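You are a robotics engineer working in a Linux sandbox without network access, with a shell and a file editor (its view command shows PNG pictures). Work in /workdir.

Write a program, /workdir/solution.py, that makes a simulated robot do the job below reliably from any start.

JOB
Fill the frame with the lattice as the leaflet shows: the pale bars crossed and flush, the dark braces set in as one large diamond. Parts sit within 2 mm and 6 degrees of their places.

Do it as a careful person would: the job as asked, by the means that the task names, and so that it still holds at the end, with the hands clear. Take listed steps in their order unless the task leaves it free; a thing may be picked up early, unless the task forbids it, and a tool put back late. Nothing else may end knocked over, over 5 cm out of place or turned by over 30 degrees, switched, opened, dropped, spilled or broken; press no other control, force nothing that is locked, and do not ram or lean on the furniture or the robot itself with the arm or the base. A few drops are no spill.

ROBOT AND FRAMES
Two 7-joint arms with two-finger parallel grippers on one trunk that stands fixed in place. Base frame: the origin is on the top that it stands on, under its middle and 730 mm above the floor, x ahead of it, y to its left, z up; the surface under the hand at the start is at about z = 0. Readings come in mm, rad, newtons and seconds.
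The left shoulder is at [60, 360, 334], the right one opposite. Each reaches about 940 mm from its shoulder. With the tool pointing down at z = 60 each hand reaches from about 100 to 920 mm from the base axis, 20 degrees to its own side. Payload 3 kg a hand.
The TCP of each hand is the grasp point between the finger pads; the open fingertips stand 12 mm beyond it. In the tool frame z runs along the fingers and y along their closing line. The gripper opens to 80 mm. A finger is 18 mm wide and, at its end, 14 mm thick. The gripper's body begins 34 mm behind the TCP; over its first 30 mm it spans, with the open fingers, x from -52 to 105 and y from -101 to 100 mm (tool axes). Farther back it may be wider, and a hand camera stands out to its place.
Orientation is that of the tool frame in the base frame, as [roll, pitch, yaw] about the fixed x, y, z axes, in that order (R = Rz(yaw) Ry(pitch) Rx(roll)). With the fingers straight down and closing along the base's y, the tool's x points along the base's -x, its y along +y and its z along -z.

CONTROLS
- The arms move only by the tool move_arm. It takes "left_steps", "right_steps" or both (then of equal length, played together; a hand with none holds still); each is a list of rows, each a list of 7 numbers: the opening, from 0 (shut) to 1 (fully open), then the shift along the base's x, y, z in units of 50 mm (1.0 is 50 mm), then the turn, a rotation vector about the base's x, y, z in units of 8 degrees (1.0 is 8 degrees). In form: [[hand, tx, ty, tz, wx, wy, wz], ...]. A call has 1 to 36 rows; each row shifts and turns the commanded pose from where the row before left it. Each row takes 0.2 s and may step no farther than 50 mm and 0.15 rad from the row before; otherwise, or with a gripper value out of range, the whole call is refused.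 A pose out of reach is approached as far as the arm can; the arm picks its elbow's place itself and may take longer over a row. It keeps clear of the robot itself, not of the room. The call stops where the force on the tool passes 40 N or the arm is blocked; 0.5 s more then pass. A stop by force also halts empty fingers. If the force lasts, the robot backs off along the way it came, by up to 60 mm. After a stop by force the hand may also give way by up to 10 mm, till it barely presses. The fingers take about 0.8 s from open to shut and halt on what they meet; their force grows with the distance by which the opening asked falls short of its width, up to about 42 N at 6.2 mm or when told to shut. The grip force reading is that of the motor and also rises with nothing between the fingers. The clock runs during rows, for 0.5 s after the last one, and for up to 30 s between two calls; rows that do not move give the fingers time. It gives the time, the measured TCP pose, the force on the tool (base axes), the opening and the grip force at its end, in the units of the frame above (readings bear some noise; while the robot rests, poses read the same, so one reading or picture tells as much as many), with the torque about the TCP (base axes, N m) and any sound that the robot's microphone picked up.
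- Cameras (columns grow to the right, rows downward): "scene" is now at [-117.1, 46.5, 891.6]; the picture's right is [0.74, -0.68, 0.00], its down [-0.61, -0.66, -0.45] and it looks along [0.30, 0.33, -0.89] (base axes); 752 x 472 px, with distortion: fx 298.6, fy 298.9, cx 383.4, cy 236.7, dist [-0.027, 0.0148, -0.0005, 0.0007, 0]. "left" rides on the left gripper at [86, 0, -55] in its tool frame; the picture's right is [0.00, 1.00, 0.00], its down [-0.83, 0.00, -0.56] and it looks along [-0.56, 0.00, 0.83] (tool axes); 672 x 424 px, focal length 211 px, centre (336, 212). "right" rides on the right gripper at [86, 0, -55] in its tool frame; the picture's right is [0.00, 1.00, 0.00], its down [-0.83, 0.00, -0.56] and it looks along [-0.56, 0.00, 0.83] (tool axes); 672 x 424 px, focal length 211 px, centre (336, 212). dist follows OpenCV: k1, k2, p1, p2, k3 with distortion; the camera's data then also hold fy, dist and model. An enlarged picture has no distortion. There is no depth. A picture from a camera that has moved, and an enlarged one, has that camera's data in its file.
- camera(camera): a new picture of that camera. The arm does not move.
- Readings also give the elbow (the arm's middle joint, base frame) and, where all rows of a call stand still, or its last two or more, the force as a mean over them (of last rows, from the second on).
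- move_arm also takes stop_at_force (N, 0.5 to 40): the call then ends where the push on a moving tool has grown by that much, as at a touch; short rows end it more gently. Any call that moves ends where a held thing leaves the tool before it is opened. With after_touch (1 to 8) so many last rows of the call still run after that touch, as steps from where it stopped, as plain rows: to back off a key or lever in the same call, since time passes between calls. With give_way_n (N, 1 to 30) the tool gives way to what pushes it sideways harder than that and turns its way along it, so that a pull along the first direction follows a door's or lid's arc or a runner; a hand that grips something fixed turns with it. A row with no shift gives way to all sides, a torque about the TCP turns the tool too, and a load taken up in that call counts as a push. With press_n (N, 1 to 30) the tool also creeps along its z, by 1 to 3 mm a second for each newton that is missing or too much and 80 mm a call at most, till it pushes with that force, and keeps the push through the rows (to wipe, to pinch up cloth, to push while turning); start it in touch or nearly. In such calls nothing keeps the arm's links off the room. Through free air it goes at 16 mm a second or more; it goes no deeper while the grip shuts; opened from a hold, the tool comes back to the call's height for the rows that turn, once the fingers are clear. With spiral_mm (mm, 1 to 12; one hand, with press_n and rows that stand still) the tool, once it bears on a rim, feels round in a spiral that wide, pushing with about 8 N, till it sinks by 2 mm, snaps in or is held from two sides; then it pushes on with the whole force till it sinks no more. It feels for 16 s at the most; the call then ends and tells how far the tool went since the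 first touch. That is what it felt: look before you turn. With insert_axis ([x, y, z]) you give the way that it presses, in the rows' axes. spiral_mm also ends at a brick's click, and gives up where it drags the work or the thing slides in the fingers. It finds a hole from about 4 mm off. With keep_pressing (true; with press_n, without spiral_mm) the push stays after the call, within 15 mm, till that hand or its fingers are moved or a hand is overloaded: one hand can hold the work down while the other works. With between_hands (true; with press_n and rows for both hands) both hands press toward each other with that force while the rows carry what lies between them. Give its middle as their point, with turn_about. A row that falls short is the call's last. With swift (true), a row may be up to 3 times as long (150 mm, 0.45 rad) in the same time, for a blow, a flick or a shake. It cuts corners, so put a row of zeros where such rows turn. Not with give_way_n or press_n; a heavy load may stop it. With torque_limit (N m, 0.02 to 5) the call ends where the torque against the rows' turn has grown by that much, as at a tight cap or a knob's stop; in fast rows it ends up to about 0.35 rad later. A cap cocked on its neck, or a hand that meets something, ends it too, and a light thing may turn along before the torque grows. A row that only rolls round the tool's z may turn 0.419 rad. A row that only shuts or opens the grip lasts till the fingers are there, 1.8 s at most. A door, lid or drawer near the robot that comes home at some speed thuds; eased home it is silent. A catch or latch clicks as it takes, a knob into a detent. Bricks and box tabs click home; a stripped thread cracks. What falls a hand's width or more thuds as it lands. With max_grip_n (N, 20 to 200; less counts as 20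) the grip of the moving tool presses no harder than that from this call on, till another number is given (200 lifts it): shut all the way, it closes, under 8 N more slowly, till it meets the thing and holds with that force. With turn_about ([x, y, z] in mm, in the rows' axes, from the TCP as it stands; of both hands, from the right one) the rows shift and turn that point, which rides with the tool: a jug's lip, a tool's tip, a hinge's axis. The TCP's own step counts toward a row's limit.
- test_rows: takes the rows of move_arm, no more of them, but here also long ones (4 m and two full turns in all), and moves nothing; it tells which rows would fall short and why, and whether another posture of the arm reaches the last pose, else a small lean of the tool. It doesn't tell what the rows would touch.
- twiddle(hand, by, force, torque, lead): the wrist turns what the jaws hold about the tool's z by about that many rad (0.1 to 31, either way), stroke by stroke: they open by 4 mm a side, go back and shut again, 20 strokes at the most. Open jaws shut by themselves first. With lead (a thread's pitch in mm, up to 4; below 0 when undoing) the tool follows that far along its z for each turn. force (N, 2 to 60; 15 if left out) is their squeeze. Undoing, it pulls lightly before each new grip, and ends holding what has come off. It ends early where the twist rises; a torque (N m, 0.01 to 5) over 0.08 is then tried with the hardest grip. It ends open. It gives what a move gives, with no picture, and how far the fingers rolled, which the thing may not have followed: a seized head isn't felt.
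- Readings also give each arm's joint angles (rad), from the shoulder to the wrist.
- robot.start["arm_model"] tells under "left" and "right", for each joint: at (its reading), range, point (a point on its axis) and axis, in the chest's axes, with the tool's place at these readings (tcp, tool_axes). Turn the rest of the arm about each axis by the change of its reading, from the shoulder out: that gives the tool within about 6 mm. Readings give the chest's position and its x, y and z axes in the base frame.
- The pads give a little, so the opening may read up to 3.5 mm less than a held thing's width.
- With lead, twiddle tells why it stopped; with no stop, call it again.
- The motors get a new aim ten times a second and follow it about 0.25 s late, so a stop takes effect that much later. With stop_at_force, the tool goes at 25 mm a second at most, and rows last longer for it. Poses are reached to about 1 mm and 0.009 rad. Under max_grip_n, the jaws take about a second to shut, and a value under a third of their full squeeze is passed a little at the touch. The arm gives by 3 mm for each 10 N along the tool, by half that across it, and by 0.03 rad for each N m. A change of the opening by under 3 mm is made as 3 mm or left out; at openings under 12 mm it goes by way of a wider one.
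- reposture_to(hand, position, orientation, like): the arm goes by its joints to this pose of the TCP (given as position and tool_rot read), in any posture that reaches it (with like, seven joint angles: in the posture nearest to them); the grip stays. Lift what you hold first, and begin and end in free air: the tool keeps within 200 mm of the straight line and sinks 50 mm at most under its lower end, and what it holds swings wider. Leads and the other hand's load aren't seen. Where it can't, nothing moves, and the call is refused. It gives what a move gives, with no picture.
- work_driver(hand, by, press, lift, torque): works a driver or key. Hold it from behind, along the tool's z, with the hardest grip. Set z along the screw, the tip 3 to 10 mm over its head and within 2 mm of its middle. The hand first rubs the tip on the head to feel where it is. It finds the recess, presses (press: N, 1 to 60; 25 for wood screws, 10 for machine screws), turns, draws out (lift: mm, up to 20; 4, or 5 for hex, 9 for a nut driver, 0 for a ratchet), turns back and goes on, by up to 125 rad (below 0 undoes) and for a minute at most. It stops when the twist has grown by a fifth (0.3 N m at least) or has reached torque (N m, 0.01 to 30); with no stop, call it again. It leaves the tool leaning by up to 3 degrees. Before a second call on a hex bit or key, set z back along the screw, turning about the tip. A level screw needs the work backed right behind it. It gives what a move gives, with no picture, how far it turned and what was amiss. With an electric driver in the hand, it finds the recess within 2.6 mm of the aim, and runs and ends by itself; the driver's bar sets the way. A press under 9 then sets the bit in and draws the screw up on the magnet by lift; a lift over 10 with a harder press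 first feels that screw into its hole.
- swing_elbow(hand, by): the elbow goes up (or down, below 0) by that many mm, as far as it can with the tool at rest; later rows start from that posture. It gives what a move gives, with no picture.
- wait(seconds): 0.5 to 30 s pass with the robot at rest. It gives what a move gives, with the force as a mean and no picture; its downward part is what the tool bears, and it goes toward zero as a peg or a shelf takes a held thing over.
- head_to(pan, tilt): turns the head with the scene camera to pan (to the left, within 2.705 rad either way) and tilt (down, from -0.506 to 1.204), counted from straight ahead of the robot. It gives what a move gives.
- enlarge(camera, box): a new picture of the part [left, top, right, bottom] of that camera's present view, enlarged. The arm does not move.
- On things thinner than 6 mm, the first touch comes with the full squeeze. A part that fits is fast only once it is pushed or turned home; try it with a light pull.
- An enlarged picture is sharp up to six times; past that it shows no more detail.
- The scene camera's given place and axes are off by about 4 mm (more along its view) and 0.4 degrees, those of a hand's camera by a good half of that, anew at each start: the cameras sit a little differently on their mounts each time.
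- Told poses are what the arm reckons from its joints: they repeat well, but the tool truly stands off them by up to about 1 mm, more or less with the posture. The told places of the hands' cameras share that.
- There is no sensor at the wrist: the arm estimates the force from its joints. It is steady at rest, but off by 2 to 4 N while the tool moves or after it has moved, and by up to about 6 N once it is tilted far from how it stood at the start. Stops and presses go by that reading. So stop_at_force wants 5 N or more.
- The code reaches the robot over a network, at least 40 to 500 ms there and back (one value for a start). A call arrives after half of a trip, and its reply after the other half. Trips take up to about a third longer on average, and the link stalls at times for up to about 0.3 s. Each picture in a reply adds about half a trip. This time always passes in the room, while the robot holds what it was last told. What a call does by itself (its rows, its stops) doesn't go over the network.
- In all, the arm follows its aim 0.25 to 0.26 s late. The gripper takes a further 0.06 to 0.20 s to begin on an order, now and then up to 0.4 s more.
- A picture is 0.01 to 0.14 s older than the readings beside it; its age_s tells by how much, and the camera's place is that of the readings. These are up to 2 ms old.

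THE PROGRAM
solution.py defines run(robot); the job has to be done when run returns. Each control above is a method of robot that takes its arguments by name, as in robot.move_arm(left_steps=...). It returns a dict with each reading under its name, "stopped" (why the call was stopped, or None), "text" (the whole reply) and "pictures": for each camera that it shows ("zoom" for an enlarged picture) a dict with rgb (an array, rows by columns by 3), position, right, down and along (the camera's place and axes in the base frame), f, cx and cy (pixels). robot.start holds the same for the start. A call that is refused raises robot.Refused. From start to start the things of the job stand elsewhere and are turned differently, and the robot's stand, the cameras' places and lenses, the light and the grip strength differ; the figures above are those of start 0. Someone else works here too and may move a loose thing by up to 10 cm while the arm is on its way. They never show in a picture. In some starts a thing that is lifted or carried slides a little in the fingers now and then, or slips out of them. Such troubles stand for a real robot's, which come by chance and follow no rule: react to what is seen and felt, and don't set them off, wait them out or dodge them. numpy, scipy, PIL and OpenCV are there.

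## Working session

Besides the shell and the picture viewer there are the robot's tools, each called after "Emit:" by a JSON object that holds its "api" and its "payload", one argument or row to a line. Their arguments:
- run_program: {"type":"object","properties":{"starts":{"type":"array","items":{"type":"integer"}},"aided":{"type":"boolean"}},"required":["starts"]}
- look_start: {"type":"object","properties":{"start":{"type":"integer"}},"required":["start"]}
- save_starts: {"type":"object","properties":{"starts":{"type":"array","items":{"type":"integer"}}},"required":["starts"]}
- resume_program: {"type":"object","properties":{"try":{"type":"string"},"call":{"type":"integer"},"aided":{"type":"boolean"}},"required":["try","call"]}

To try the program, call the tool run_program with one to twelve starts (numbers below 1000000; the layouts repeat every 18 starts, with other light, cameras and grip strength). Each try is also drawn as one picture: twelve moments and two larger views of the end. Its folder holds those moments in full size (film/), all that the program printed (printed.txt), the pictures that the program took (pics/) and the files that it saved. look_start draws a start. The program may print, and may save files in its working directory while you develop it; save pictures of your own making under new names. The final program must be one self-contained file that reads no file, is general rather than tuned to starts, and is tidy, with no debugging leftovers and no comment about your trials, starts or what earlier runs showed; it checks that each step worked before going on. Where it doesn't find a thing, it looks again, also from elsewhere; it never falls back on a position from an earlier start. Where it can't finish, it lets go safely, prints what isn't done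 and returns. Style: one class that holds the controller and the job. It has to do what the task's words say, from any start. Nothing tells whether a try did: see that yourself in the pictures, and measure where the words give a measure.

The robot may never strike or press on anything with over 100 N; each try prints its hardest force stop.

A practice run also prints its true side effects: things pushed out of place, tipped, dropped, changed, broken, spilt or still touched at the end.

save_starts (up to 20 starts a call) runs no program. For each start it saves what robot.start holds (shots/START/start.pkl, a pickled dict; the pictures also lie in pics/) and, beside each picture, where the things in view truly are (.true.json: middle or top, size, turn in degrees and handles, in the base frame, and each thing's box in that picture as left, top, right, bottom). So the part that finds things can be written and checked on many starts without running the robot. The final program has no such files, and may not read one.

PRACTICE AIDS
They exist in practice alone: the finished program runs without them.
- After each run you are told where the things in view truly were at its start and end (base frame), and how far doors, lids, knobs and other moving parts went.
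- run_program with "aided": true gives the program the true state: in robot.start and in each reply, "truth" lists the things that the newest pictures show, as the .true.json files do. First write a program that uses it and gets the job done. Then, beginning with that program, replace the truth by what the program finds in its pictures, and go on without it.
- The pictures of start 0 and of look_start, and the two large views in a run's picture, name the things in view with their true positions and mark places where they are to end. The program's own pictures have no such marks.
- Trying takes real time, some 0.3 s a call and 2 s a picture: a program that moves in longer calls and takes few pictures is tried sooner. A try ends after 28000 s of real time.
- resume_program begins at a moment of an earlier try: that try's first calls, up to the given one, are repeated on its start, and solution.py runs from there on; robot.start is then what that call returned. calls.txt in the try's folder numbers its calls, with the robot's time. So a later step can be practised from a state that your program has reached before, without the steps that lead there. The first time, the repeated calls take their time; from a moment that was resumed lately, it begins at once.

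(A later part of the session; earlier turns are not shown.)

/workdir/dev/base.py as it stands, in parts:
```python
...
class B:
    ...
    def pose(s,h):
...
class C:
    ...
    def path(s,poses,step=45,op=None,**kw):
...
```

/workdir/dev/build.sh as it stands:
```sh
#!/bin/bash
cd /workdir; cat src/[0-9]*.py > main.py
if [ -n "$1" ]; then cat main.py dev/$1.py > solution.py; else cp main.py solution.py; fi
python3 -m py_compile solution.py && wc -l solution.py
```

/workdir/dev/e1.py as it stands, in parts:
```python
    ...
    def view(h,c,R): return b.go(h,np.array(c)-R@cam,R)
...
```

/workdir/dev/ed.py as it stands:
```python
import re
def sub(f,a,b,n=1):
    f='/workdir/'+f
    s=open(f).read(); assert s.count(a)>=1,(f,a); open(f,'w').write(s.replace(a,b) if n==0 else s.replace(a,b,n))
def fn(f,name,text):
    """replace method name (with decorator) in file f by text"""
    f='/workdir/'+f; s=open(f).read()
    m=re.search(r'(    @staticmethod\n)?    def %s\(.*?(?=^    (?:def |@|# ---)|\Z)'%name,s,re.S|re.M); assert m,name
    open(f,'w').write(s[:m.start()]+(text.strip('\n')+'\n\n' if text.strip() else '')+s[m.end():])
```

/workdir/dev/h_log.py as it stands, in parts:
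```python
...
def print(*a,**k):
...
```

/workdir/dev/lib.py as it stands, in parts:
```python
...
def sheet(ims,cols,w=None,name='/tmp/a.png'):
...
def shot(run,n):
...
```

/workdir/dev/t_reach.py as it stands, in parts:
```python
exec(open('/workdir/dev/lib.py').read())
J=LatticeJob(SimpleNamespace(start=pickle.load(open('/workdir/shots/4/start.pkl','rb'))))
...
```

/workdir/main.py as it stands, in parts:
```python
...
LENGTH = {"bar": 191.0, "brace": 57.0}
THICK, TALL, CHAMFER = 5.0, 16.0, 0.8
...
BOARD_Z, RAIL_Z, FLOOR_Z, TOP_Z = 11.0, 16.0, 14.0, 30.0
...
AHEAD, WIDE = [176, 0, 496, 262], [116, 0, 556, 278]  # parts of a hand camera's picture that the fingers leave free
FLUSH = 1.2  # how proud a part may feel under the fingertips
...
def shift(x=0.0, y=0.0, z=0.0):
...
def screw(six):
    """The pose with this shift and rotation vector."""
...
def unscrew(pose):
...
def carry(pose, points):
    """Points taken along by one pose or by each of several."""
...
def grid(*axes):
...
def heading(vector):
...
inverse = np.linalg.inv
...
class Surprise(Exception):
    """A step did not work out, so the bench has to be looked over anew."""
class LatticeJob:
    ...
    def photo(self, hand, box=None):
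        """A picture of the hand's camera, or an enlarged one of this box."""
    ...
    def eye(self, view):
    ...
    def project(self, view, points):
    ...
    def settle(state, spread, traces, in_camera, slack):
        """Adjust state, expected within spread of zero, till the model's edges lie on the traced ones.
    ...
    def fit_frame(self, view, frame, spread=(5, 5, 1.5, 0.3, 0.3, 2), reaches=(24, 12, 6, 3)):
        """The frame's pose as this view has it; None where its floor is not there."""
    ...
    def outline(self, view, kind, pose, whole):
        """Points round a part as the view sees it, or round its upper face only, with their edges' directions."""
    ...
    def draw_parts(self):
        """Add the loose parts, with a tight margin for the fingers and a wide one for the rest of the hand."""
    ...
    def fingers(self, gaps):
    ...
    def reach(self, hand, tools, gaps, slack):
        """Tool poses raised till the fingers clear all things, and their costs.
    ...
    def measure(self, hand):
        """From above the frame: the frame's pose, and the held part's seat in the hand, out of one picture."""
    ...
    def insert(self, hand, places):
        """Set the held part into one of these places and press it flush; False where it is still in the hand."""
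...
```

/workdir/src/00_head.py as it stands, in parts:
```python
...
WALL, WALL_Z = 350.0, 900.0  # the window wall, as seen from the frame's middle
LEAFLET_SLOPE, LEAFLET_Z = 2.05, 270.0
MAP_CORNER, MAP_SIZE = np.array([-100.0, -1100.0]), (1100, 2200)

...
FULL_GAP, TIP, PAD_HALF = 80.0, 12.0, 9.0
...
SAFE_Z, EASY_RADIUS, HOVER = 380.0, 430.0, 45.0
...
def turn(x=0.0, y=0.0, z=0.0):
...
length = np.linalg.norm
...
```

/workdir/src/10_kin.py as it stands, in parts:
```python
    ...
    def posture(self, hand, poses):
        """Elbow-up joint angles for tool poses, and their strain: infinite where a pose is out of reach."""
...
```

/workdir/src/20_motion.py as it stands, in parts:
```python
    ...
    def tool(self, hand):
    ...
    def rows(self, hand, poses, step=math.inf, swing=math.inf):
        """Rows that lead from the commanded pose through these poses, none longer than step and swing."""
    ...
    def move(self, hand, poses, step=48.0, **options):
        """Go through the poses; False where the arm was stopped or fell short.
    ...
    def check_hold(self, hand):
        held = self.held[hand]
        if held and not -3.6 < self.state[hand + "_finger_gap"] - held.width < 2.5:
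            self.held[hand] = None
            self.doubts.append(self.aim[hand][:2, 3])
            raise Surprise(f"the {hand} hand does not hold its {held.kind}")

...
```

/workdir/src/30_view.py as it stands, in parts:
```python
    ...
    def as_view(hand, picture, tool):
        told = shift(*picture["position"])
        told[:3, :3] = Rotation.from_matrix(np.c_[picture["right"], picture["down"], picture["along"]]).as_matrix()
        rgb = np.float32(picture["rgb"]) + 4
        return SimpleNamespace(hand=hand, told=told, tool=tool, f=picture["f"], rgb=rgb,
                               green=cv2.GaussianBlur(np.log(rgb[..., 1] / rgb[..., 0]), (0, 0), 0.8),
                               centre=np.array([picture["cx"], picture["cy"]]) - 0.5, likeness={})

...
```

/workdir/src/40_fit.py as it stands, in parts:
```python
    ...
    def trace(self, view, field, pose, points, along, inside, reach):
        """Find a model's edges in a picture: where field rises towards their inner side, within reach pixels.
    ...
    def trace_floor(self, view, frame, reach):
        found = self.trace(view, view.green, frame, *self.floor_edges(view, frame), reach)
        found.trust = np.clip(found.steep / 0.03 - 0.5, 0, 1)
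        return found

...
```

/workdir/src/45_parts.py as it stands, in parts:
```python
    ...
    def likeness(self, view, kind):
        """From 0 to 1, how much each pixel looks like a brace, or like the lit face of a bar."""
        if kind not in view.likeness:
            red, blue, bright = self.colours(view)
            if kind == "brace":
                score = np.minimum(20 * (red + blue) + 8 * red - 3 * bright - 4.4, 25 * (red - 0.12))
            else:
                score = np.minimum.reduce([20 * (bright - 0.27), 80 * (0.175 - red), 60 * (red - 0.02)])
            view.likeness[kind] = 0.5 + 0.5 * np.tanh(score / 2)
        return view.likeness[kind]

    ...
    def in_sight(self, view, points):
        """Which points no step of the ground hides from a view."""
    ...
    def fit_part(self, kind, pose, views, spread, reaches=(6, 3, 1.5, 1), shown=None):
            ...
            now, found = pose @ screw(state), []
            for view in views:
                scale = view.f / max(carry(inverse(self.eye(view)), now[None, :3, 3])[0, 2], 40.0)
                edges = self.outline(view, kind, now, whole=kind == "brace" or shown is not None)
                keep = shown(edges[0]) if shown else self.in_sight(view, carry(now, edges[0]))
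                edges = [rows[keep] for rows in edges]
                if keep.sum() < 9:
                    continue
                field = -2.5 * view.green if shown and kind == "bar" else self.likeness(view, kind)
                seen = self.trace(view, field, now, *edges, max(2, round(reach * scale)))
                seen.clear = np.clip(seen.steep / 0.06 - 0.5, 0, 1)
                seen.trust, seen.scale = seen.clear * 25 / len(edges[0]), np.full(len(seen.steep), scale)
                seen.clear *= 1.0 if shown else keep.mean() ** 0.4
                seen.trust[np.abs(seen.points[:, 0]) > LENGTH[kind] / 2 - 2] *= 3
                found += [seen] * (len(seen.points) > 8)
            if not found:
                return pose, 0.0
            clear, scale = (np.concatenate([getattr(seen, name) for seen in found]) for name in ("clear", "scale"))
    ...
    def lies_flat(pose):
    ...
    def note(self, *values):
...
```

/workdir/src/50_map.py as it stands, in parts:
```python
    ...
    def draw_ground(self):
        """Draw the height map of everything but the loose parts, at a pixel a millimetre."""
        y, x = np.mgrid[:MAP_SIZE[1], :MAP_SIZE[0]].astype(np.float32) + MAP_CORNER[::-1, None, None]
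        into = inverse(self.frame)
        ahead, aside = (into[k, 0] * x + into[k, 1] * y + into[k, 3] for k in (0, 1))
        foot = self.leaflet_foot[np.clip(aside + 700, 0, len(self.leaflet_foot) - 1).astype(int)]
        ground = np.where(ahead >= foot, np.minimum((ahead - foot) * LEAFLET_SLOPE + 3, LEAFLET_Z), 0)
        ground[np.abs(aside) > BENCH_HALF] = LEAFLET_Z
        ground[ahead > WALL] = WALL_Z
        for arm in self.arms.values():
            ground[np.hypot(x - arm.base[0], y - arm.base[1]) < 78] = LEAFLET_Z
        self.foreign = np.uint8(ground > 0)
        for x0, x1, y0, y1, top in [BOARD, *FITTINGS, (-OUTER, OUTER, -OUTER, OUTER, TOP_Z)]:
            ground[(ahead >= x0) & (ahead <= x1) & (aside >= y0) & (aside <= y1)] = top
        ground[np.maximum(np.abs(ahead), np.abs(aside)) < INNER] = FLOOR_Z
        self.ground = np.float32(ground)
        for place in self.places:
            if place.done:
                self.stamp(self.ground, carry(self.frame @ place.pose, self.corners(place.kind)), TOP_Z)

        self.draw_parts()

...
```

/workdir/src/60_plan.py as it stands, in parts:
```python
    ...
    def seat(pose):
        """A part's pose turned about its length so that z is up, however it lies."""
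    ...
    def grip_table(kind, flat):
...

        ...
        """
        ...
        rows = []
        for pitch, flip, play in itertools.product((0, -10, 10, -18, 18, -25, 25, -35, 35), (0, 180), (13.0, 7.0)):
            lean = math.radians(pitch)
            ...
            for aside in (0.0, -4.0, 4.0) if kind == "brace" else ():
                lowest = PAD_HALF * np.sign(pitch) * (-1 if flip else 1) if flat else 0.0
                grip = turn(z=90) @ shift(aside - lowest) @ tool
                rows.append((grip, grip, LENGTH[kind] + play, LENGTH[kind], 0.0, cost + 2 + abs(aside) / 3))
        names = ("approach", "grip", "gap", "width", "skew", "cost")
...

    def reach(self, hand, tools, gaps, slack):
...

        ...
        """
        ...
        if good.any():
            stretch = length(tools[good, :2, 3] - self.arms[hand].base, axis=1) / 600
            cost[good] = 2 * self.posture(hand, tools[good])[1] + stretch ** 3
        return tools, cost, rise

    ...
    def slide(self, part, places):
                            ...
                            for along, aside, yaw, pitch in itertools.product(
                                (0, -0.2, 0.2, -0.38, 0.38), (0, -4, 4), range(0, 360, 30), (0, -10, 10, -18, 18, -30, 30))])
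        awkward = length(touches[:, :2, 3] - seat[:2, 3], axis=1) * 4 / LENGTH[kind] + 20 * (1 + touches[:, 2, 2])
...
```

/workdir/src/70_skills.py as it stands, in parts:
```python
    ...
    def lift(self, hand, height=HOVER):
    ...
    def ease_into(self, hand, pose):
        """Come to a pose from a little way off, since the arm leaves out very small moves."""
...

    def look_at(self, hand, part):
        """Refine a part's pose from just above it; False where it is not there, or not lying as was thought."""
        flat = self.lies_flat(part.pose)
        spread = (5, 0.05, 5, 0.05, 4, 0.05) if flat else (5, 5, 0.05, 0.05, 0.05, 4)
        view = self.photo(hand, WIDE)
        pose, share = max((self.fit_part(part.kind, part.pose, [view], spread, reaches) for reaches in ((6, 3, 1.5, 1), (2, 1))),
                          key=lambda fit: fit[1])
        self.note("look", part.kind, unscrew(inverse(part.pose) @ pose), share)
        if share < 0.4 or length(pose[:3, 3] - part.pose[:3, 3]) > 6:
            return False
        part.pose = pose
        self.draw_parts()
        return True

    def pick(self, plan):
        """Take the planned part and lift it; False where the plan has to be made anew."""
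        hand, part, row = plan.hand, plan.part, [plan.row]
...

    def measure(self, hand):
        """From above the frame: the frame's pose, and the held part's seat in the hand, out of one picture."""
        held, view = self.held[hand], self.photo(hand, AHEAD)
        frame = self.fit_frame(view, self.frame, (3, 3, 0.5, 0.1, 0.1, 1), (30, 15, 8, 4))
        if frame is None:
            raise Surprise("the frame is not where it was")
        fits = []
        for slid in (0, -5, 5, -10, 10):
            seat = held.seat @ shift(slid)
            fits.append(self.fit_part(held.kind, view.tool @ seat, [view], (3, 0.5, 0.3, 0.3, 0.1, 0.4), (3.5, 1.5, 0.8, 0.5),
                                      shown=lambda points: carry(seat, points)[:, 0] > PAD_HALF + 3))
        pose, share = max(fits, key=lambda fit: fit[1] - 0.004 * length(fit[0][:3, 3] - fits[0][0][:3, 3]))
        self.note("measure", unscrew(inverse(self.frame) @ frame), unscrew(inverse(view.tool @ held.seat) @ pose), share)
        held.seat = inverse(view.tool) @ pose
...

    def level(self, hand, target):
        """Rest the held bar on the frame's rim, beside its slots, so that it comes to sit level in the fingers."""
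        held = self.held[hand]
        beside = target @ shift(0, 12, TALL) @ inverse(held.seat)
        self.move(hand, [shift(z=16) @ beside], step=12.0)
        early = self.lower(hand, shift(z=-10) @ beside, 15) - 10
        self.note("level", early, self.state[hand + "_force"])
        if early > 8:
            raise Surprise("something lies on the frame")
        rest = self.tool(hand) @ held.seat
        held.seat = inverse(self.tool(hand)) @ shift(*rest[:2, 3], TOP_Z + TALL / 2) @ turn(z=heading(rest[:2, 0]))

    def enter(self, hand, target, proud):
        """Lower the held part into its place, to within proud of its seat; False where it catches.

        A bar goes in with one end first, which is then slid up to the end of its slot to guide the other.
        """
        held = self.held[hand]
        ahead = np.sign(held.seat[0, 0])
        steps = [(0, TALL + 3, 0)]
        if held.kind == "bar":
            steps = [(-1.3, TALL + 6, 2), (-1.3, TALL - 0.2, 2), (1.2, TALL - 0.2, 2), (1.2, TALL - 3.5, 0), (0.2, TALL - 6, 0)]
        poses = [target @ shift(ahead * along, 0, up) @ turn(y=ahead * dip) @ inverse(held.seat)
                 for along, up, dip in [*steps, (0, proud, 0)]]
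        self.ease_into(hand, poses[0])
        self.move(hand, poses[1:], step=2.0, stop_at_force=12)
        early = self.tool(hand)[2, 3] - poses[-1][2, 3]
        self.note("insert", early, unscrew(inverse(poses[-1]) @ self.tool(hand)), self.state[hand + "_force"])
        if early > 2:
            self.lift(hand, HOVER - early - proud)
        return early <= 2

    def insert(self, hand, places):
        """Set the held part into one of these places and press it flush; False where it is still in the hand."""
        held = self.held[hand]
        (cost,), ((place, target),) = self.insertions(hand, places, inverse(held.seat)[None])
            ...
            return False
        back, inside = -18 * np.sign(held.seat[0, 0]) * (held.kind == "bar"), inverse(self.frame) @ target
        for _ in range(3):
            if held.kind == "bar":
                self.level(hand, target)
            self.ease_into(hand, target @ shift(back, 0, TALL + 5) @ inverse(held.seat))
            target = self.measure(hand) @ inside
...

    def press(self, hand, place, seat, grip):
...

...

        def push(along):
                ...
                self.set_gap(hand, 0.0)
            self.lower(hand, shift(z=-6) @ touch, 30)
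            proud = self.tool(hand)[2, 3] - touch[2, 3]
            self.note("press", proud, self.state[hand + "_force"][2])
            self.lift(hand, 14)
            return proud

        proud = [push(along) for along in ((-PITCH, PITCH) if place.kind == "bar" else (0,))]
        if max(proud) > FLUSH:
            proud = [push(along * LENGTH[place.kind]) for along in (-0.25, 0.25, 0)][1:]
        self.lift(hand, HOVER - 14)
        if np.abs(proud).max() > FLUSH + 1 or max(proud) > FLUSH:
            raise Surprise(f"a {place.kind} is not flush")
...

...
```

View /tmp/a.png

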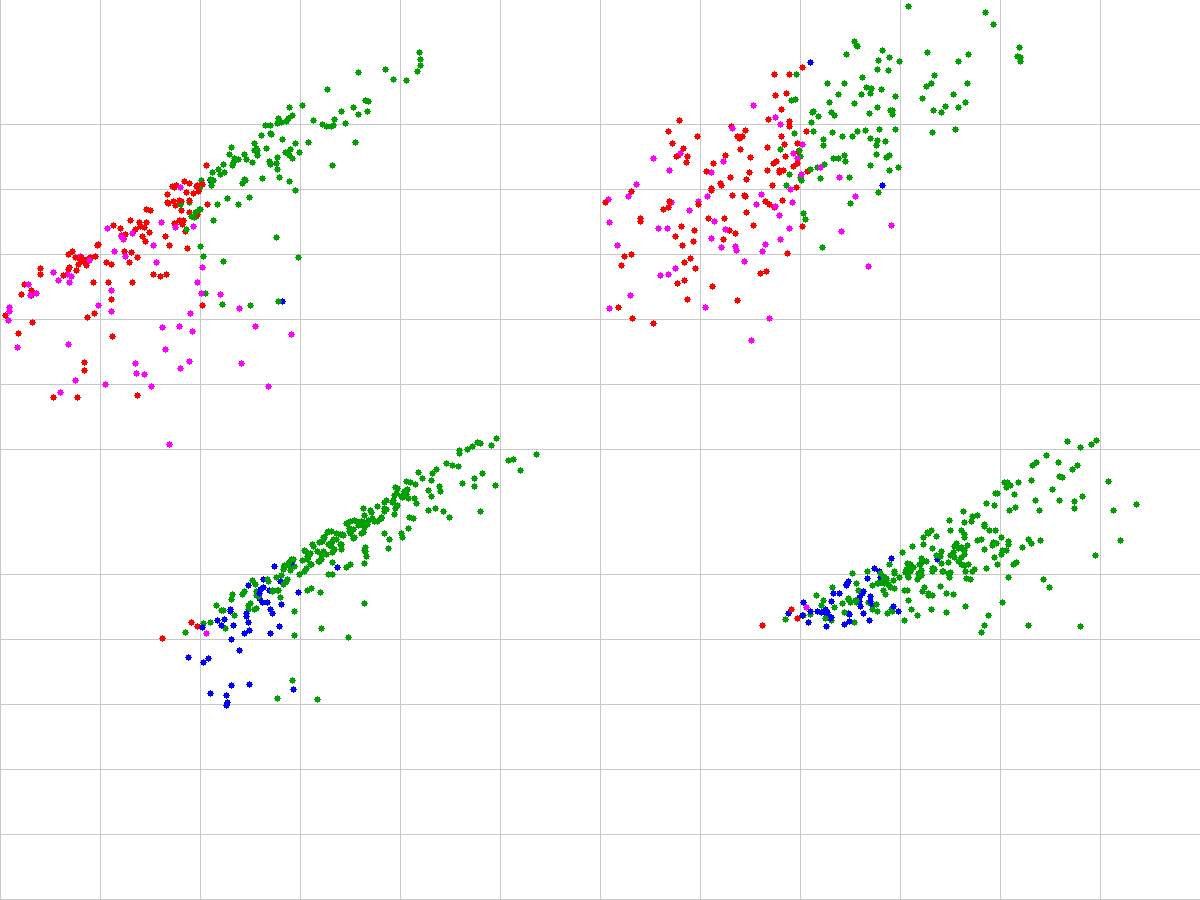

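```bash
cd /workdir; cat >> dev/t_reach.py <<'E'
import collections
print(collections.Counter((t[:0] if not t else 'joint' if 'at its end' in t else 'body',bool(J.posture(h,shift(z=45)@p)[1][0]<np.inf)) for h,b,p,q,t in D if h==b))
for h,b,p,q,t in D:
    if h==b and t and J.posture(h,shift(z=45)@p)[1][0]<np.inf: print(J.posture(h,shift(z=45)@p)[0][0],t[22:100])
E
python3 dev/t_reach.py | head -30
```

```text
Counter({('', True): 167, ('', False): 45, ('joint', False): 32, ('body', False): 10, ('joint', True): 5, ('body', True): 1})
[-1.24  0.03 -0.    2.93  0.9   0.89 -2.93] hort: row 5, 6, 7, 8, 9, 10 (row 5: joint 4 at its end (1 is at the shoulder);
[ 0.18  0.06  0.    2.87  0.15  0.99 -3.1 ] hort: row 10, 11, 12, 13 (row 10: the arm would meet the robot's body; short b
[-0.63  0.08  0.    2.95  1.26  0.81 -2.99] hort: row 6, 7, 8, 9 (row 6: joint 4 at its end (1 is at the shoulder); short 
[ 0.48  0.1   0.    2.88  0.63  0.91 -3.01] short: row 10, 11, 12, 14 (row 10: joint 4 at its end (1 is at the shoulder); 
[-0.01  0.05 -0.    2.95  0.98  0.86 -2.98] short: row 7, 8, 9, 10, 11, 12, 13, 14 (row 7: joint 4 at its end (1 is at the
[-0.66 -0.01  0.    2.97  0.18  0.96 -3.1 ] short: row 7, 8, 9, 10, 11 (row 7: joint 4 at its end (1 is at the shoulder); 
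```

```bash
cd /workdir; python3 - <<'E'
import sys; sys.path.insert(0,'/workdir/dev')
from ed import *
sub('src/50_map.py','< 78] = LEAFLET_Z','< COLUMN] = COLUMN_Z')
sub('src/00_head.py','LEAFLET_SLOPE, LEAFLET_Z = 2.05, 270.0','LEAFLET_SLOPE, LEAFLET_Z = 2.05, 270.0\nCOLUMN, COLUMN_Z = 100.0, 300.0  # the room that an arm\'s foot claims')
sub('src/60_plan.py','''            stretch = length(tools[good, :2, 3] - self.arms[hand].base, axis=1) / 600
            cost[good] = 2 * self.posture(hand, tools[good])[1] + stretch ** 3
''','''            radius = length(tools[good, :2, 3] - self.arms[hand].base, axis=1)
            hardest = tools[good]
            hardest[radius < EASY_RADIUS, 2, 3] += HOVER
            cost[good] = 2 * self.posture(hand, hardest)[1] + (radius / 600) ** 3
''')
sub('src/60_plan.py','(0, -10, 10, -18, 18, -25, 25, -35, 35), (0, 180)','(0, -10, 10, -18, 18, -25, 25, -35, 35, -45, 45), (0, 180)')
sub('src/60_plan.py','''                lowest = PAD_HALF * np.sign(pitch) * (-1 if flip else 1) if flat else 0.0
                grip = turn(z=90) @ shift(aside - lowest) @ tool
''','''                lowest = PAD_HALF * np.clip(pitch / (10 if flat else 30), -1, 1) * math.cos(lean) * (-1 if flip else 1)
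                grip = turn(z=90) @ shift(aside * (1 if flat or pitch == 0 else 0.5) - lowest) @ tool
''')
sub('src/60_plan.py','(0, -10, 10, -18, 18, -30, 30))])','(0, -10, 10, -18, 18, -30, 30, -42, 42))])')
# held parts against the green floor
sub('src/45_parts.py','''field = -2.5 * view.green if shown and kind == "bar" else self.likeness(view, kind)
                seen = self.trace(view, field, now''','''seen = self.trace(view, self.likeness(view, "held" if shown else kind), now''')
sub('src/45_parts.py','''        """From 0 to 1, how much each pixel looks like a brace, or like the lit face of a bar."""
        if kind not in view.likeness:
''','''        """How much each pixel looks like a brace, like the lit face of a bar, or like a held part over the green floor."""
        if kind == "held":
            return cv2.GaussianBlur(view.rgb[..., 0] - view.rgb[..., 1], (0, 0), 0.8) * (2.5 / view.rgb[..., 1].mean())
        if kind not in view.likeness:
''')
sub('src/30_view.py','''        rgb = np.float32(picture["rgb"]) + 4
        return SimpleNamespace(hand=hand, told=told, tool=tool, f=picture["f"], rgb=rgb,
                               green=cv2.GaussianBlur(np.log(rgb[..., 1] / rgb[..., 0]), (0, 0), 0.8),
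''','''        return SimpleNamespace(hand=hand, told=told, tool=tool, f=picture["f"], rgb=np.float32(picture["rgb"]) + 4,
''')
sub('src/40_fit.py','''        found = self.trace(view, view.green, frame,''','''        found = self.trace(view, -self.likeness(view, "held"), frame,''')
sub('src/40_fit.py','found.steep / 0.03 - 0.5','found.steep / 0.05 - 0.5')
E
dev/build.sh h_log; python3 - <<'E'
exec(open('/workdir/dev/lib.py').read())
for run in ('019_start12','019_start4','019_start6','019_start3','019_start2'):
  log=open(f'/workdir/runs/{run}/log.txt').read(); E=[]
  for n in [int(x) for x in re.findall(r'#(\d+) measure',log)]:
    J,v,d=shot(run,n); h=J.held[v.hand]; s0=h.seat.copy(); out=[]
    J.note=lambda *a:out.append(a)
    J.measure(v.hand); P=v.tool@h.seat
    t=min([t for t in d['truth'] if h.kind in t['name']],key=lambda t:length(t['centre']-P[:3,3]))
    e=P[:3,:3].T@(t['centre']-P[:3,3])*[np.sign(h.seat[0,0]),1,1]
    tl=min(t['tilt'],180-t['tilt'])
    E.append('%s%d(%.1f %.1f %.1f|t%d s%.2f)'%(h.kind[1],n,*e,tl,out[0][3]))
  print(run,*E)
E
```

```text
1460 solution.py
019_start12 a18(-0.2 0.4 -1.0|t0 s0.97) a20(-0.8 -0.2 0.0|t0 s0.97) a22(-0.9 0.6 -0.1|t0 s0.96) a24(-0.9 0.3 -0.3|t0 s0.74) a25(-1.5 -0.3 -0.2|t0 s0.75) a27(-1.0 0.2 -0.2|t0 s0.74) a29(-1.3 0.0 -0.4|t0 s0.74) r31(-2.6 -0.3 -3.3|t6 s0.94) r32(-3.1 -0.1 -1.7|t14 s0.93) r33(-3.3 0.0 -2.0|t15 s0.93) r42(1.0 -0.1 0.2|t1 s1.00) r43(4.3 0.3 0.5|t7 s0.99) r52(0.3 -0.1 -0.2|t1 s0.99) r54(-0.3 -0.0 -0.5|t1 s0.99) r56(-0.3 -0.3 -0.9|t1 s0.99) r58(0.4 -0.2 -0.4|t1 s0.97) r60(1.5 -0.1 0.1|t3 s0.99) r61(1.9 0.4 1.2|t8 s0.99) r62(2.8 0.5 0.4|t9 s0.99) r64(1.1 0.2 -0.7|t1 s1.00) r66(-0.2 -0.6 0.2|t1 s0.89) r76(-0.6 -0.3 -0.6|t2 s0.99) r79(-0.9 -0.3 0.1|t1 s1.00)
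019_start4 a18(-1.6 -1.0 -0.2|t0 s0.96) a20(-1.2 -0.5 -1.2|t0 s0.96) a22(-0.0 -0.2 -0.5|t0 s0.97) a24(-0.4 -0.5 0.0|t0 s0.81) a26(-0.5 -0.1 -0.0|t0 s0.79) a28(-0.4 -0.6 -0.6|t0 s0.80) r30(-0.5 -0.6 0.0|t1 s1.00) r32(0.1 -1.1 -0.4|t1 s1.00) r34(1.0 -1.6 0.2|t1 s0.99) r36(-0.7 0.0 0.4|t1 s1.00) r37(-1.5 0.2 0.6|t1 s0.99) r38(1.8 0.8 1.8|t8 s0.99) r40(-1.2 -0.1 -0.2|t2 s0.94) r42(-0.5 -0.3 0.5|t2 s0.96) r44(-0.8 0.7 -0.4|t1 s1.00) r47(-1.0 -0.7 -0.1|t1 s0.99)
019_start6 a18(-0.8 -0.4 -0.3|t0 s0.98) a20(-0.3 -0.0 0.1|t0 s0.95) a22(-1.1 0.3 -0.3|t0 s0.96) a24(-1.1 -0.2 -0.2|t0 s0.84) a26(-1.0 -0.3 -0.3|t0 s0.82) a28(-1.2 -0.4 -0.7|t0 s0.86) r30(0.3 0.7 -0.5|t0 s0.98) r32(0.8 0.2 0.6|t1 s0.99) r34(-0.1 0.3 -0.9|t1 s0.98) r36(-0.2 -0.4 -0.0|t2 s1.00) r38(-0.5 -0.4 0.4|t1 s1.00) r40(-0.4 -0.5 0.1|t1 s0.99) r42(-0.2 0.1 -0.3|t2 s0.74) r44(-0.2 -0.4 0.7|t3 s0.96)
019_start3 a18(-1.0 0.0 -0.8|t0 s0.98) a20(-1.3 0.5 -0.7|t0 s0.96) a22(-0.7 0.3 -0.3|t0 s0.99) a24(-0.7 -0.1 -0.1|t0 s0.77) a25(-1.0 0.9 -0.3|t0 s0.76) a27(-0.7 0.4 -0.8|t0 s0.78) a29(-0.7 0.4 -0.0|t0 s0.81) a30(-0.4 0.2 -0.4|t0 s0.80) r32(-0.3 0.2 -0.4|t1 s0.99) r34(0.3 -0.2 -0.1|t0 s0.99) r36(-0.5 0.4 -0.7|t0 s1.00) r38(-1.3 -0.0 -0.1|t2 s0.98) r40(-0.4 0.7 -0.4|t1 s0.99) r42(-0.7 0.1 -1.2|t1 s0.79) r45(-0.6 0.6 -0.5|t0 s1.00)
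019_start2 a18(1.3 0.4 0.7|t0 s0.95) a21(0.7 -0.4 -0.4|t0 s0.97) a71(0.4 -0.5 -0.1|t0 s0.98) a73(-1.0 -0.4 -0.4|t0 s0.75) a75(0.4 0.2 2.0|t0 s0.60) a77(-0.4 0.9 0.0|t0 s0.74) r79(0.8 -0.3 -0.3|t1 s0.99) r81(-0.0 -0.8 0.0|t1 s1.00) r83(1.0 -0.1 -0.4|t2 s0.98) r85(0.5 -0.6 -0.6|t1 s0.99) r87(0.6 0.8 -0.4|t1 s0.98) r89(-0.4 -0.1 -1.0|t0 s1.00) r92(0.0 -0.1 -0.6|t0 s1.00) r95(0.3 -1.0 0.1|t2 s0.98)
```

```bash
cd /workdir; python3 - <<'E'
exec(open('/workdir/dev/lib.py').read())
J,v,d=shot('019_start12',27)
for t in d['truth']: print(t)
ims=[]
for run,n in (('019_start12',27),('019_start12',20),('019_start3',20),('019_start6',24)):
    J,v,d=shot(run,n); h=J.held[v.hand]; f=J.measure(v.hand); P=v.tool@h.seat
    K=6; im=np.uint8(cv2.resize(v.rgb,None,fx=K,fy=K,interpolation=cv2.INTER_CUBIC).clip(0,255))
    for q in (J.project(v,carry(P,J.outline(v,h.kind,P,True)[0]))+.5)*K: cv2.circle(im,tuple(np.int32(q)),2,(255,0,0))
    e=np.sign(h.seat[0,0])
    for q in (J.project(v,carry(P,grid([e*94.7],(-1.7,0,1.7),[8])))+.5)*K: cv2.circle(im,tuple(np.int32(q)),2,(0,0,255))
    u,w=(J.project(v,carry(P,np.array([[e*95,0,0]])))[0]*K).astype(int)
    ims.append(im[w-200:w+200,u-150:u+150])
sheet(ims,4)
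E
```

```text
{'name': 'notched bar', 'centre': [390.0, -100.0, 22.0], 'size': [191.0, 5.0, 16.0], 'yaw': 90.0, 'tilt': 0, 'foot_top_z': [14.0, 30.0]}
{'name': 'notched bar', 'centre': [344.0, -101.0, 22.0], 'size': [191.0, 5.0, 16.0], 'yaw': -90.0, 'tilt': 0, 'foot_top_z': [14.0, 30.0]}
{'name': 'notched bar', 'centre': [298.0, -101.0, 22.0], 'size': [191.0, 5.0, 16.0], 'yaw': 90.0, 'tilt': 0, 'foot_top_z': [14.0, 30.0]}
{'name': 'notched bar', 'centre': [376.0, 170.0, 19.0], 'size': [191.0, 5.0, 16.0], 'yaw': -90.0, 'tilt': 180, 'foot_top_z': [11.0, 27.0]}
{'name': 'notched bar', 'centre': [362.0, -100.0, 43.0], 'size': [191.0, 5.0, 16.0], 'yaw': 0.0, 'tilt': 180, 'foot_top_z': [34.0, 51.0]}
{'name': 'notched bar', 'centre': [344.0, -54.0, 22.0], 'size': [191.0, 5.0, 16.0], 'yaw': 0.0, 'tilt': 180, 'foot_top_z': [14.0, 30.0]}
{'name': 'pointed brace', 'centre': [266.0, -437.0, 19.0], 'size': [57.0, 5.0, 16.0], 'yaw': -163.0, 'tilt': 0, 'foot_top_z': [11.0, 27.0]}
{'name': 'pointed brace', 'centre': [331.0, -249.0, 19.0], 'size': [57.0, 5.0, 16.0], 'yaw': 0.0, 'tilt': 0, 'foot_top_z': [11.0, 27.0]}
{'name': 'pointed brace', 'centre': [499.0, -170.0, 19.0], 'size': [57.0, 5.0, 16.0], 'yaw': 146.0, 'tilt': 0, 'foot_top_z': [11.0, 27.0]}
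{'name': 'pointed brace', 'centre': [478.0, -301.0, 19.0], 'size': [57.0, 5.0, 16.0], 'yaw': -30.0, 'tilt': 0, 'foot_top_z': [11.0, 27.0]}
{'name': 'pointed brace', 'centre': [246.0, -374.0, 19.0], 'size': [57.0, 5.0, 16.0], 'yaw': -147.0, 'tilt': 0, 'foot_top_z': [11.0, 27.0]}
{'name': 'pointed brace', 'centre': [292.0, -496.0, 17.0], 'size': [57.0, 5.0, 16.0], 'yaw': 89.0, 'tilt': 19, 'foot_top_z': [0.0, 34.0]}
{'name': 'pointed brace', 'centre': [491.0, -422.0, 19.0], 'size': [57.0, 5.0, 16.0], 'yaw': 123.0, 'tilt': 0, 'foot_top_z': [11.0, 27.0]}
{'name': 'pointed brace', 'centre': [442.0, -488.0, 19.0], 'size': [57.0, 5.0, 16.0], 'yaw': 140.0, 'tilt': 0, 'foot_top_z': [11.0, 27.0]}
{'name': 'lattice frame', 'centre': [344.0, -100.0, 20.0], 'size': [212.0, 212.0, 19.0], 'yaw': -90.0, 'tilt': 0, 'foot_top_z': [11.0, 30.0]}
{'name': 'lattice panel parts board', 'centre': [355.0, -100.0, 8.0], 'size': [780.0, 310.0, 16.0], 'yaw': -90.0, 'tilt': 0, 'foot_top_z': [0.0, 16.0]}
```

View /tmp/a.png

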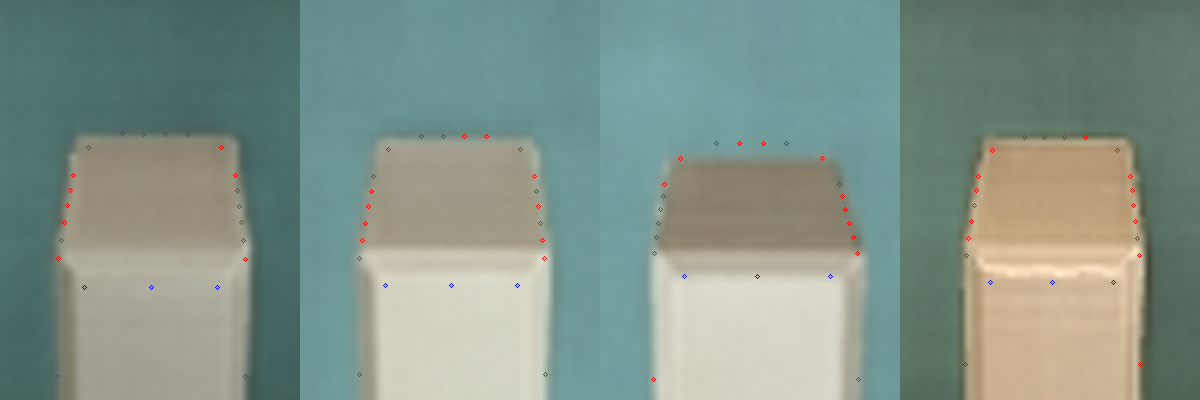

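```bash
cd /workdir; python3 - <<'E'
import sys; sys.path.insert(0,'/workdir/dev')
from ed import *
fn('src/45_parts.py','corners','''
    @staticmethod
    def corners(kind):
        """A part's corners: its upper and lower edges are chamfered, and a brace is pointed at both ends."""
        rings = []
        for top, cut in ((TALL / 2 - CHAMFER, 0), (TALL / 2, CHAMFER)):
            half, side = LENGTH[kind] / 2 - cut, THICK / 2 - cut
            if kind == "brace":
                rings.append(grid((0.4 * cut - half, half - 0.4 * cut), [0], (-top, top)))
                half = LENGTH[kind] / 2 - THICK / 2
            rings.append(grid((-half, half), (-side, side), (-top, top)))
        return np.concatenate(rings)
''')
fn('src/70_skills.py','level','''
    def level(self, hand, target):
        """Rest the held part on top of the frame, beside its place, so that it comes to sit level in the fingers."""
        held = self.held[hand]
        beside = target @ shift(0, 12 if held.kind == "bar" else 7, TALL) @ inverse(held.seat)
        self.move(hand, [shift(z=14) @ beside], step=12.0)
        self.lower(hand, shift(z=-10) @ beside, 16, step=3.0)
        if self.state[hand + "_force"][2] > 5:
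            self.move(hand, [shift(z=1 + self.state[hand + "_force"][2] / 3) @ self.aim[hand]])
        rest = self.tool(hand) @ held.seat
        self.note("level", rest[2, 3] - TOP_Z - TALL / 2, self.state[hand + "_force"])
        if abs(rest[2, 3] - TOP_Z - TALL / 2) > 7:
            raise Surprise("the top of the frame is not where it should be")
        held.seat = inverse(self.tool(hand)) @ shift(*rest[:2, 3], TOP_Z + TALL / 2) @ turn(z=heading(rest[:2, 0]))
''')
sub('src/70_skills.py','''        if self.state[hand + "_force"][2] > 5:
            self.move(hand, [shift(z=1 + self.state[hand + "_force"][2] / 3) @ self.aim[hand]])
''','')
fn('src/70_skills.py','enter','''
    def enter(self, hand, target, proud):
        """Lower the held part into its place, to within proud of its seat; False where it catches.

        One end goes in first, and is then slid up to the wall before it, so that the other end clears its own.
        """
        held = self.held[hand]
        dip = math.degrees(6.2 / LENGTH[held.kind])
        steps = [(-1.3, TALL + 6, dip), (-1.3, TALL - 0.5, dip), (1.2, TALL - 0.5, dip), (1.2, TALL - 3.5, 0),
                 (0.2, TALL - 6, 0), (0.2, proud, 0)]
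        ways = [np.array([target @ shift(end * along, 0, up - TALL / 2) @ turn(y=end * angle) @ shift(z=TALL / 2)
                          @ inverse(held.seat) for along, up, angle in steps])
                for end in np.sign(held.seat[0, 0]) * np.array([1, -1, 0])]
        poses = next((way for way in ways if self.reach(hand, way[1:2], held.width, 0.0)[1][0] < np.inf), ways[-1])
        self.ease_into(hand, poses[0])
        self.move(hand, poses[1:], step=2.0, stop_at_force=14)
        early, push = self.tool(hand)[2, 3] - poses[-1][2, 3], self.state[hand + "_force"][2]
        self.note("insert", early, unscrew(inverse(poses[-1]) @ self.tool(hand)), self.state[hand + "_force"])
        caught = early > 1.6 or push > 6.5
        if caught:
            self.lift(hand, HOVER - early - proud)
        return not caught
''')
sub('src/70_skills.py','''        back, inside = -18 * np.sign(held.seat[0, 0]) * (held.kind == "bar"), inverse(self.frame) @ target
        for _ in range(3):
            if held.kind == "bar":
                self.level(hand, target)
''','''        back, inside = -np.sign(held.seat[0, 0]) * (18 if held.kind == "bar" else 6), inverse(self.frame) @ target
        for _ in range(3):
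            self.level(hand, target)
''')
fn('src/70_skills.py','lower','''
    def lower(self, hand, pose, force, step=4.0):
        """Go down to a pose gently; gives by how much a touch ended it early."""
        self.move(hand, [pose], step=step, stop_at_force=force)
        return self.tool(hand)[2, 3] - pose[2, 3] if self.state["stopped"] else 0.0
''')
sub('src/70_skills.py','self.lower(hand, shift(z=-6) @ touch, 30)','self.lower(hand, shift(z=-6) @ touch, 25, step=2.5)')
sub('src/70_skills.py','''            self.lift(hand, 14)
            return proud
''','''            self.lift(hand, 14)
            return proud if proud > -FLUSH - 1 else math.inf
''')
sub('src/70_skills.py','if np.abs(proud).max() > FLUSH + 1 or max(proud) > FLUSH:','if max(proud) > FLUSH:')
sub('src/20_motion.py','''raise Surprise(f"the {hand} hand does not hold its {held.kind}")''','''self.note("lost", self.state[hand + "_finger_gap"], held.width, self.tool(hand)[:3, 3])
            raise Surprise(f"the {hand} hand does not hold its {held.kind}")''')
E
dev/build.sh h_log; grep -n "foreign\|LEAFLET_Z" src/*.py | cut -c1-150; python3 dev/t_survey.py 0 1 2 3 4 5 6 7 8 > /tmp/s1.txt & python3 dev/t_survey.py 9 10 11 12 13 14 15 16 17 > /tmp/s2.txt; wait; cat /tmp/s1.txt /tmp/s2.txt | grep -v "OK .*err \[ *-\?[012]\.[0-9]* *-\?[012]\.[0-9]* *-\?[01]\.[0-9]* *\]" | cut -c1-130
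```

```text
1464 solution.py
src/00_head.py:32:LEAFLET_SLOPE, LEAFLET_Z = 2.05, 270.0
src/00_head.py:118:        self.leaflet_foot = self.foreign = None
src/45_parts.py:156:        tall = cv2.warpPerspective(self.foreign, self.homography(view, shift(*MAP_CORNER)), view.rgb.shape[1::-1])
src/50_map.py:23:        ground = np.where(ahead >= foot, np.minimum((ahead - foot) * LEAFLET_SLOPE + 3, LEAFLET_Z), 0)
src/50_map.py:24:        ground[np.abs(aside) > BENCH_HALF] = LEAFLET_Z
src/50_map.py:28:        self.foreign = np.uint8(ground > 0)
0 n [6, 8] t 0.4 9.0 16
1 n [6, 8] t 0.3 12.7 20
2 n [6, 8] t 0.3 7.4 14
3 n [6, 8] t 0.3 8.4 14
4 n [6, 8] t 0.3 8.4 14
5 n [6, 8] t 0.2 7.9 15
6 n [6, 8] t 0.2 7.6 14
    brace OK  0.95 0.56 [ 186.  -218.     2.5  102.4    0.    90. ] err [-4.   2.  -5.5] -0.6 -90 tilt 0
7 n [6, 8] t 0.3 8.9 15
8 n [6, 8] t 0.3 9.3 17
9 n [6, 8] t 0.4 7.8 14
10 n [6, 8] t 0.3 8.9 16
11 n [6, 8] t 0.3 9.6 18
    brace rej 0.42 0.55 [ 287.2 -391.7   19.   179.    -0.     0. ] err [-35.8  11.3   4. ] 84.0 16 tilt 16
12 n [6, 8] t 0.2 8.6 15
    brace OK  0.85 0.66 [ 477.8 -301.2   21.7  150.4    5.7    0.2] err [-0.2 -0.2  2.7] 0.4 -6 tilt 0
13 n [6, 8] t 0.3 8.1 14
14 n [6, 8] t 0.3 9.0 17
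15 n [6, 8] t 0.3 8.6 15
16 n [6, 8] t 0.3 8.2 14
    bar OK  0.86 0.72 [185.5 491.9  10.3  68.1   4.4 -95.4] err [ 8.5 21.9  1.3] -0.9 -4 tilt 99
17 n [6, 8] t 0.2 9.1 15
```

```bash
cd /workdir; python3 - <<'E'
import sys; sys.path.insert(0,'/workdir/dev')
from ed import *
fn('src/45_parts.py','fit_part','''
    def fit_part(self, kind, pose, views, spread, reaches=(6, 3, 1.5, 1), fingers=None):
        """A part's pose refined in these views, and the share of its outline that they bear out.

        The reaches are in mm. Of a loose bar only the lit upper face stands out. A part that is held by a tool
        at the pose fingers is seen whole against the green floor, as far as it sticks out towards the camera.
        """
        state, share, held = np.zeros(6), 0.0, fingers is not None
        for reach in reaches:
            now, found = pose @ screw(state), []
            for view in views:
                scale = view.f / max(carry(inverse(self.eye(view)), now[None, :3, 3])[0, 2], 40.0)
                edges = self.outline(view, kind, now, whole=held or kind == "brace")
                points = carry(now, edges[0])
                keep = carry(inverse(fingers), points)[:, 0] > PAD_HALF + 3 if held else self.in_sight(view, points)
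                if keep.sum() < 9:
                    continue
                seen = self.trace(view, self.likeness(view, "held" if held else kind), now,
                                  *(rows[keep] for rows in edges), max(2, round(reach * scale)))
                seen.weight = np.where(np.abs(seen.points[:, 0]) > LENGTH[kind] / 2 - 2, 3.0, 1.0)
                seen.clear, seen.scale = np.clip(seen.steep / 0.06 - 0.5, 0, 1), np.full(len(seen.steep), scale)
                seen.trust = seen.clear * seen.weight * 25 / keep.sum()
                seen.clear *= 1.0 if held else keep.mean() ** 0.4
                found += [seen] * (len(seen.points) > 8)
            if not found:
                return pose, 0.0
            clear, scale, weight = (np.concatenate([vars(seen)[name] for seen in found]) for name in ("clear", "scale", "weight"))
            state, miss = self.settle(state, spread, found, lambda s, v: inverse(self.eye(v)) @ pose @ screw(s),
                                      max(3.0, reach * scale.mean()))
            share = np.average(clear * np.exp(-(miss / (0.8 + 0.8 * scale)) ** 2), weights=weight if kind == "bar" else None)
        return pose @ screw(state), share

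    def fit_lengthwise(self, kind, pose, slides, *how, **options):
        """The best of the fits that begin so far along the part; a far one has to be clearly better."""
        fits = [self.fit_part(kind, pose @ shift(slide), *how, **options) for slide in slides]
        return max(fits, key=lambda fit: fit[1] - 0.002 * length(fit[0][:3, 3] - pose[:3, 3]))
''')
fn('src/70_skills.py','measure','''
    def measure(self, hand):
        """From above the frame: the frame's pose, and the held part's seat in the hand, out of one picture."""
        held, view = self.held[hand], self.photo(hand, AHEAD)
        frame = self.fit_frame(view, self.frame, (3, 3, 0.5, 0.1, 0.1, 1), (30, 15, 8, 4))
        if frame is None:
            raise Surprise("the frame is not where it was")
        pose, share = self.fit_lengthwise(held.kind, view.tool @ held.seat, (0, -5, 5, -10, 10), [view],
                                          (3, 0.5, 0.2, 0.3, 0.1, 0.4), (3.5, 1.5, 0.8, 0.5), fingers=view.tool)
        self.note("measure", unscrew(inverse(self.frame) @ frame), unscrew(inverse(view.tool @ held.seat) @ pose), share)
        held.seat = inverse(view.tool) @ pose
        return frame
''')
fn('src/70_skills.py','look_at','''
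    def look_at(self, hand, part):
        """Refine a part's pose from just above it; False where it is not there, or not lying as was thought."""
        spread = (5, 0.05, 5, 0.05, 4, 0.05) if self.lies_flat(part.pose) else (5, 5, 0.05, 0.05, 0.05, 4)
        slides = np.arange(-24, 25, 8) if part.kind == "bar" else [0]
        view = self.photo(hand, WIDE)
        pose, share = max((self.fit_lengthwise(part.kind, part.pose, slides, [view], spread, reaches)
                           for reaches in ((6, 3, 1.5, 1), (2, 1))), key=lambda fit: fit[1])
        off = unscrew(inverse(part.pose) @ pose)
        self.note("look", part.kind, off, share)
        if share < 0.4 or length(off[:3] * [0.2 if part.kind == "bar" else 1, 1, 1]) > 6:
            return False
        part.pose = pose
        self.draw_parts()
        return True
''')
sub('src/45_parts.py','''                              key=lambda fit: fit[1])
            self.note''','''                              key=lambda fit: fit[1])
            if kind == "bar":
                pose, share = self.fit_lengthwise(kind, pose, np.arange(-27, 28, 9), views, (6, 0.3, 0.3, 0.1, 0.1, 0.1))
            self.note''')
E
dev/build.sh h_log; python3 dev/t_survey.py 0 1 2 3 4 5 6 7 8 > /tmp/s1.txt & python3 dev/t_survey.py 9 10 11 12 13 14 15 16 17 > /tmp/s2.txt; wait; cat /tmp/s1.txt /tmp/s2.txt | grep -v "OK .*err \[ *-\?[012]\.[0-9]* *-\?[012]\.[0-9]* *-\?[01]\.[0-9]* *\]" | grep -v "n \[6, 8\]"| cut -c1-130;  python3 dev/t_plan.py 0 1 2 3 4 5 6 7 8 > /tmp/s1.txt & python3 dev/t_plan.py 9 10 11 12 13 14 15 16 17 > /tmp/s2.txt; wait; cat /tmp/s1.txt /tmp/s2.txt | sed -e 's/ [lr][0-5]\b//g'
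```

```text
1469 solution.py
    brace OK  0.95 0.56 [ 186.  -218.     2.5  102.4    0.    90. ] err [-4.   2.  -5.5] -0.6 -90 tilt 0
    bar OK  0.63 0.8 [197.  231.8  20.   53.    5.8   0.1] err [1.  0.8 2. ] -0.0 -4 tilt 10
    brace rej 0.42 0.55 [ 287.2 -391.7   19.   179.    -0.     0. ] err [-35.8  11.3   4. ] 84.0 16 tilt 16
    brace OK  0.85 0.66 [ 477.8 -301.2   21.7  150.4    5.7    0.2] err [-0.2 -0.2  2.7] 0.4 -6 tilt 0
0 13s | | | lF72[526,139 s19 p18 k25]>(427,149) lF47[443,149 s-13 p25 k0]>HO>(337,24) |
1 15s l21[242,619 s0 p10 k0]>(168,72) l21[203,585 s23 p18 k0]>(118,22) | | | l24[473,253 end p0 k0]>(418,200) lF68[472,366 end p10 k0]>(413,494) lF47[417,500 s13 p25 k0]>HO>(313,0) |
2 14s r24[301,126 s-84 p0 k0]>(167,159) 
   NOPLAN [[177.6, 343.4, 2.6, 96.4, -0.0, -90.0]]
 | | | r23[490,-114 end p0 k0]>(443,-149) |
3 14s | | | l23[499,39 end p0 k0]>(468,124) lF70[186,-320 s19 p35 k0]>(418,-150) rF47[392,-150 s13 p25 k0]>HO>(376,-159) |
4 13s | | | r22[491,-301 end p0 k0]>(467,-325) r26[198,-361 s-19 p45 k0]>(419,-450) |
5 15s | | l6 r23[504,-30 end p0 k0]>(467,25) | r23[210,-479 s0 p35 k0]>(348,-524) l24[218,-327 end p10 k0]>(166,-123) r24[517,-193 end p0 k0]>(466,-224) rF68[528,-475 end p0 k0]>(466,-449) rF47[466,-449 s-13 p25 k0]>HO>(459,165) |
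6 13s | | | lF69[185,-217 end p10 k0]>(133,-67) rF47[142,-73 s13 p25 k0]>HO>(435,165) |
7 14s lF48[179,516 s46 p25 k0]>HO>(324,-50) | | | l23[498,96 end p0 k0]>(469,75) lF48[238,-208 s13 p25 k0]>HO>(414,-49) |
8 12s | | | l23[208,-261 end p0 k0]>(167,-100) rF68[523,-87 end p10 k0]>(464,-118) rF47[467,-124 s-13 p25 k0]>HO>(376,-158) |
9 15s DRAG(left [-21.  21.   4.] at [182. 595.  19.] 2s) lF47[164,541 s23 p25 k0]>HO>(345,0) | | | l22[489,229 end p0 k0]>(418,99) |
10 16s r28[214,357 s-84 p10 k25]>(168,88) | | | r23[487,-130 end p0 k0]>(468,-150) l25[475,60 end p18 k0]>(442,251) lF68[179,-37 end p0 k0]>(143,-50) rF47[143,-50 s13 p25 k0]>HO>(387,-75) lF70[278,-309 end p10 k0]>(207,-100) rF47[218,-100 s13 p25 k0]>HO>(335,-59) |
11 16s DRAG(right [ -6. -15.   7.] at [161. 228.  21.] 1s) rF48[181,283 s-46 p25 k0]>HO>(168,-78) | | | r23[502,-67 end p0 k0]>(468,-125) rF68[525,-200 end p18 k0]>(468,-245) rF47[468,-250 s-13 p25 k0]>HO>(409,-140) |
12 14s | | | r22[292,-495 s13 p0 k0]>(403,-531) r23[266,-435 s0 p35 k0]>(399,-475) |
13 14s l21[242,621 s0 p10 k0]>(296,0) lF47[130,575 s23 p25 k0]>HO>(346,-24) | | | DRAG(left [-11.  11.  25.] at [480. 356.  19.] 0s) lF69[474,375 end p10 k0]>(391,497) lF47[392,500 s13 p25 k0]>HO>(363,0) |
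14 14s | | | l22[505,18 s13 p18 k0]>(434,149) lF48[188,-145 s13 p25 k0]>HO>(408,166) rF69[538,-234 end p25 k0]>(467,-247) rF47[467,-250 s-13 p25 k0]>HO>(408,-140) |
15 14s r7[249,369 s-69 p25 k0] r31[194,355 s-84 p35 k0 r8]>(142,65) | | | l23[491,94 s-13 p25 k0]>(484,226) lF49[177,-233 s13 p25 k0]>HO>(437,-73) rF67[532,-174 s13 p10 k0]>(483,-173) rF47[468,-173 s13 p25 k0]>HO>(334,-58) |
16 14s lF50[177,471 s84 p25 k0]>HO>(307,-50) | | | l23[482,141 end p0 k0]>(467,74) rF68[190,174 end p10 k0]>(136,72) lF47[142,75 s-13 p25 k0]>HO>(335,-150) lF70[309,-207 end p10 k0]>(205,-74) rF47[216,-74 s-13 p25 k0]>HO>(308,-59) |
17 11s lF47[182,644 s23 p25 k0]>HO>(270,-74) | | | rF48[180,231 s-13 p25 k0]>HO>(434,91) |
```

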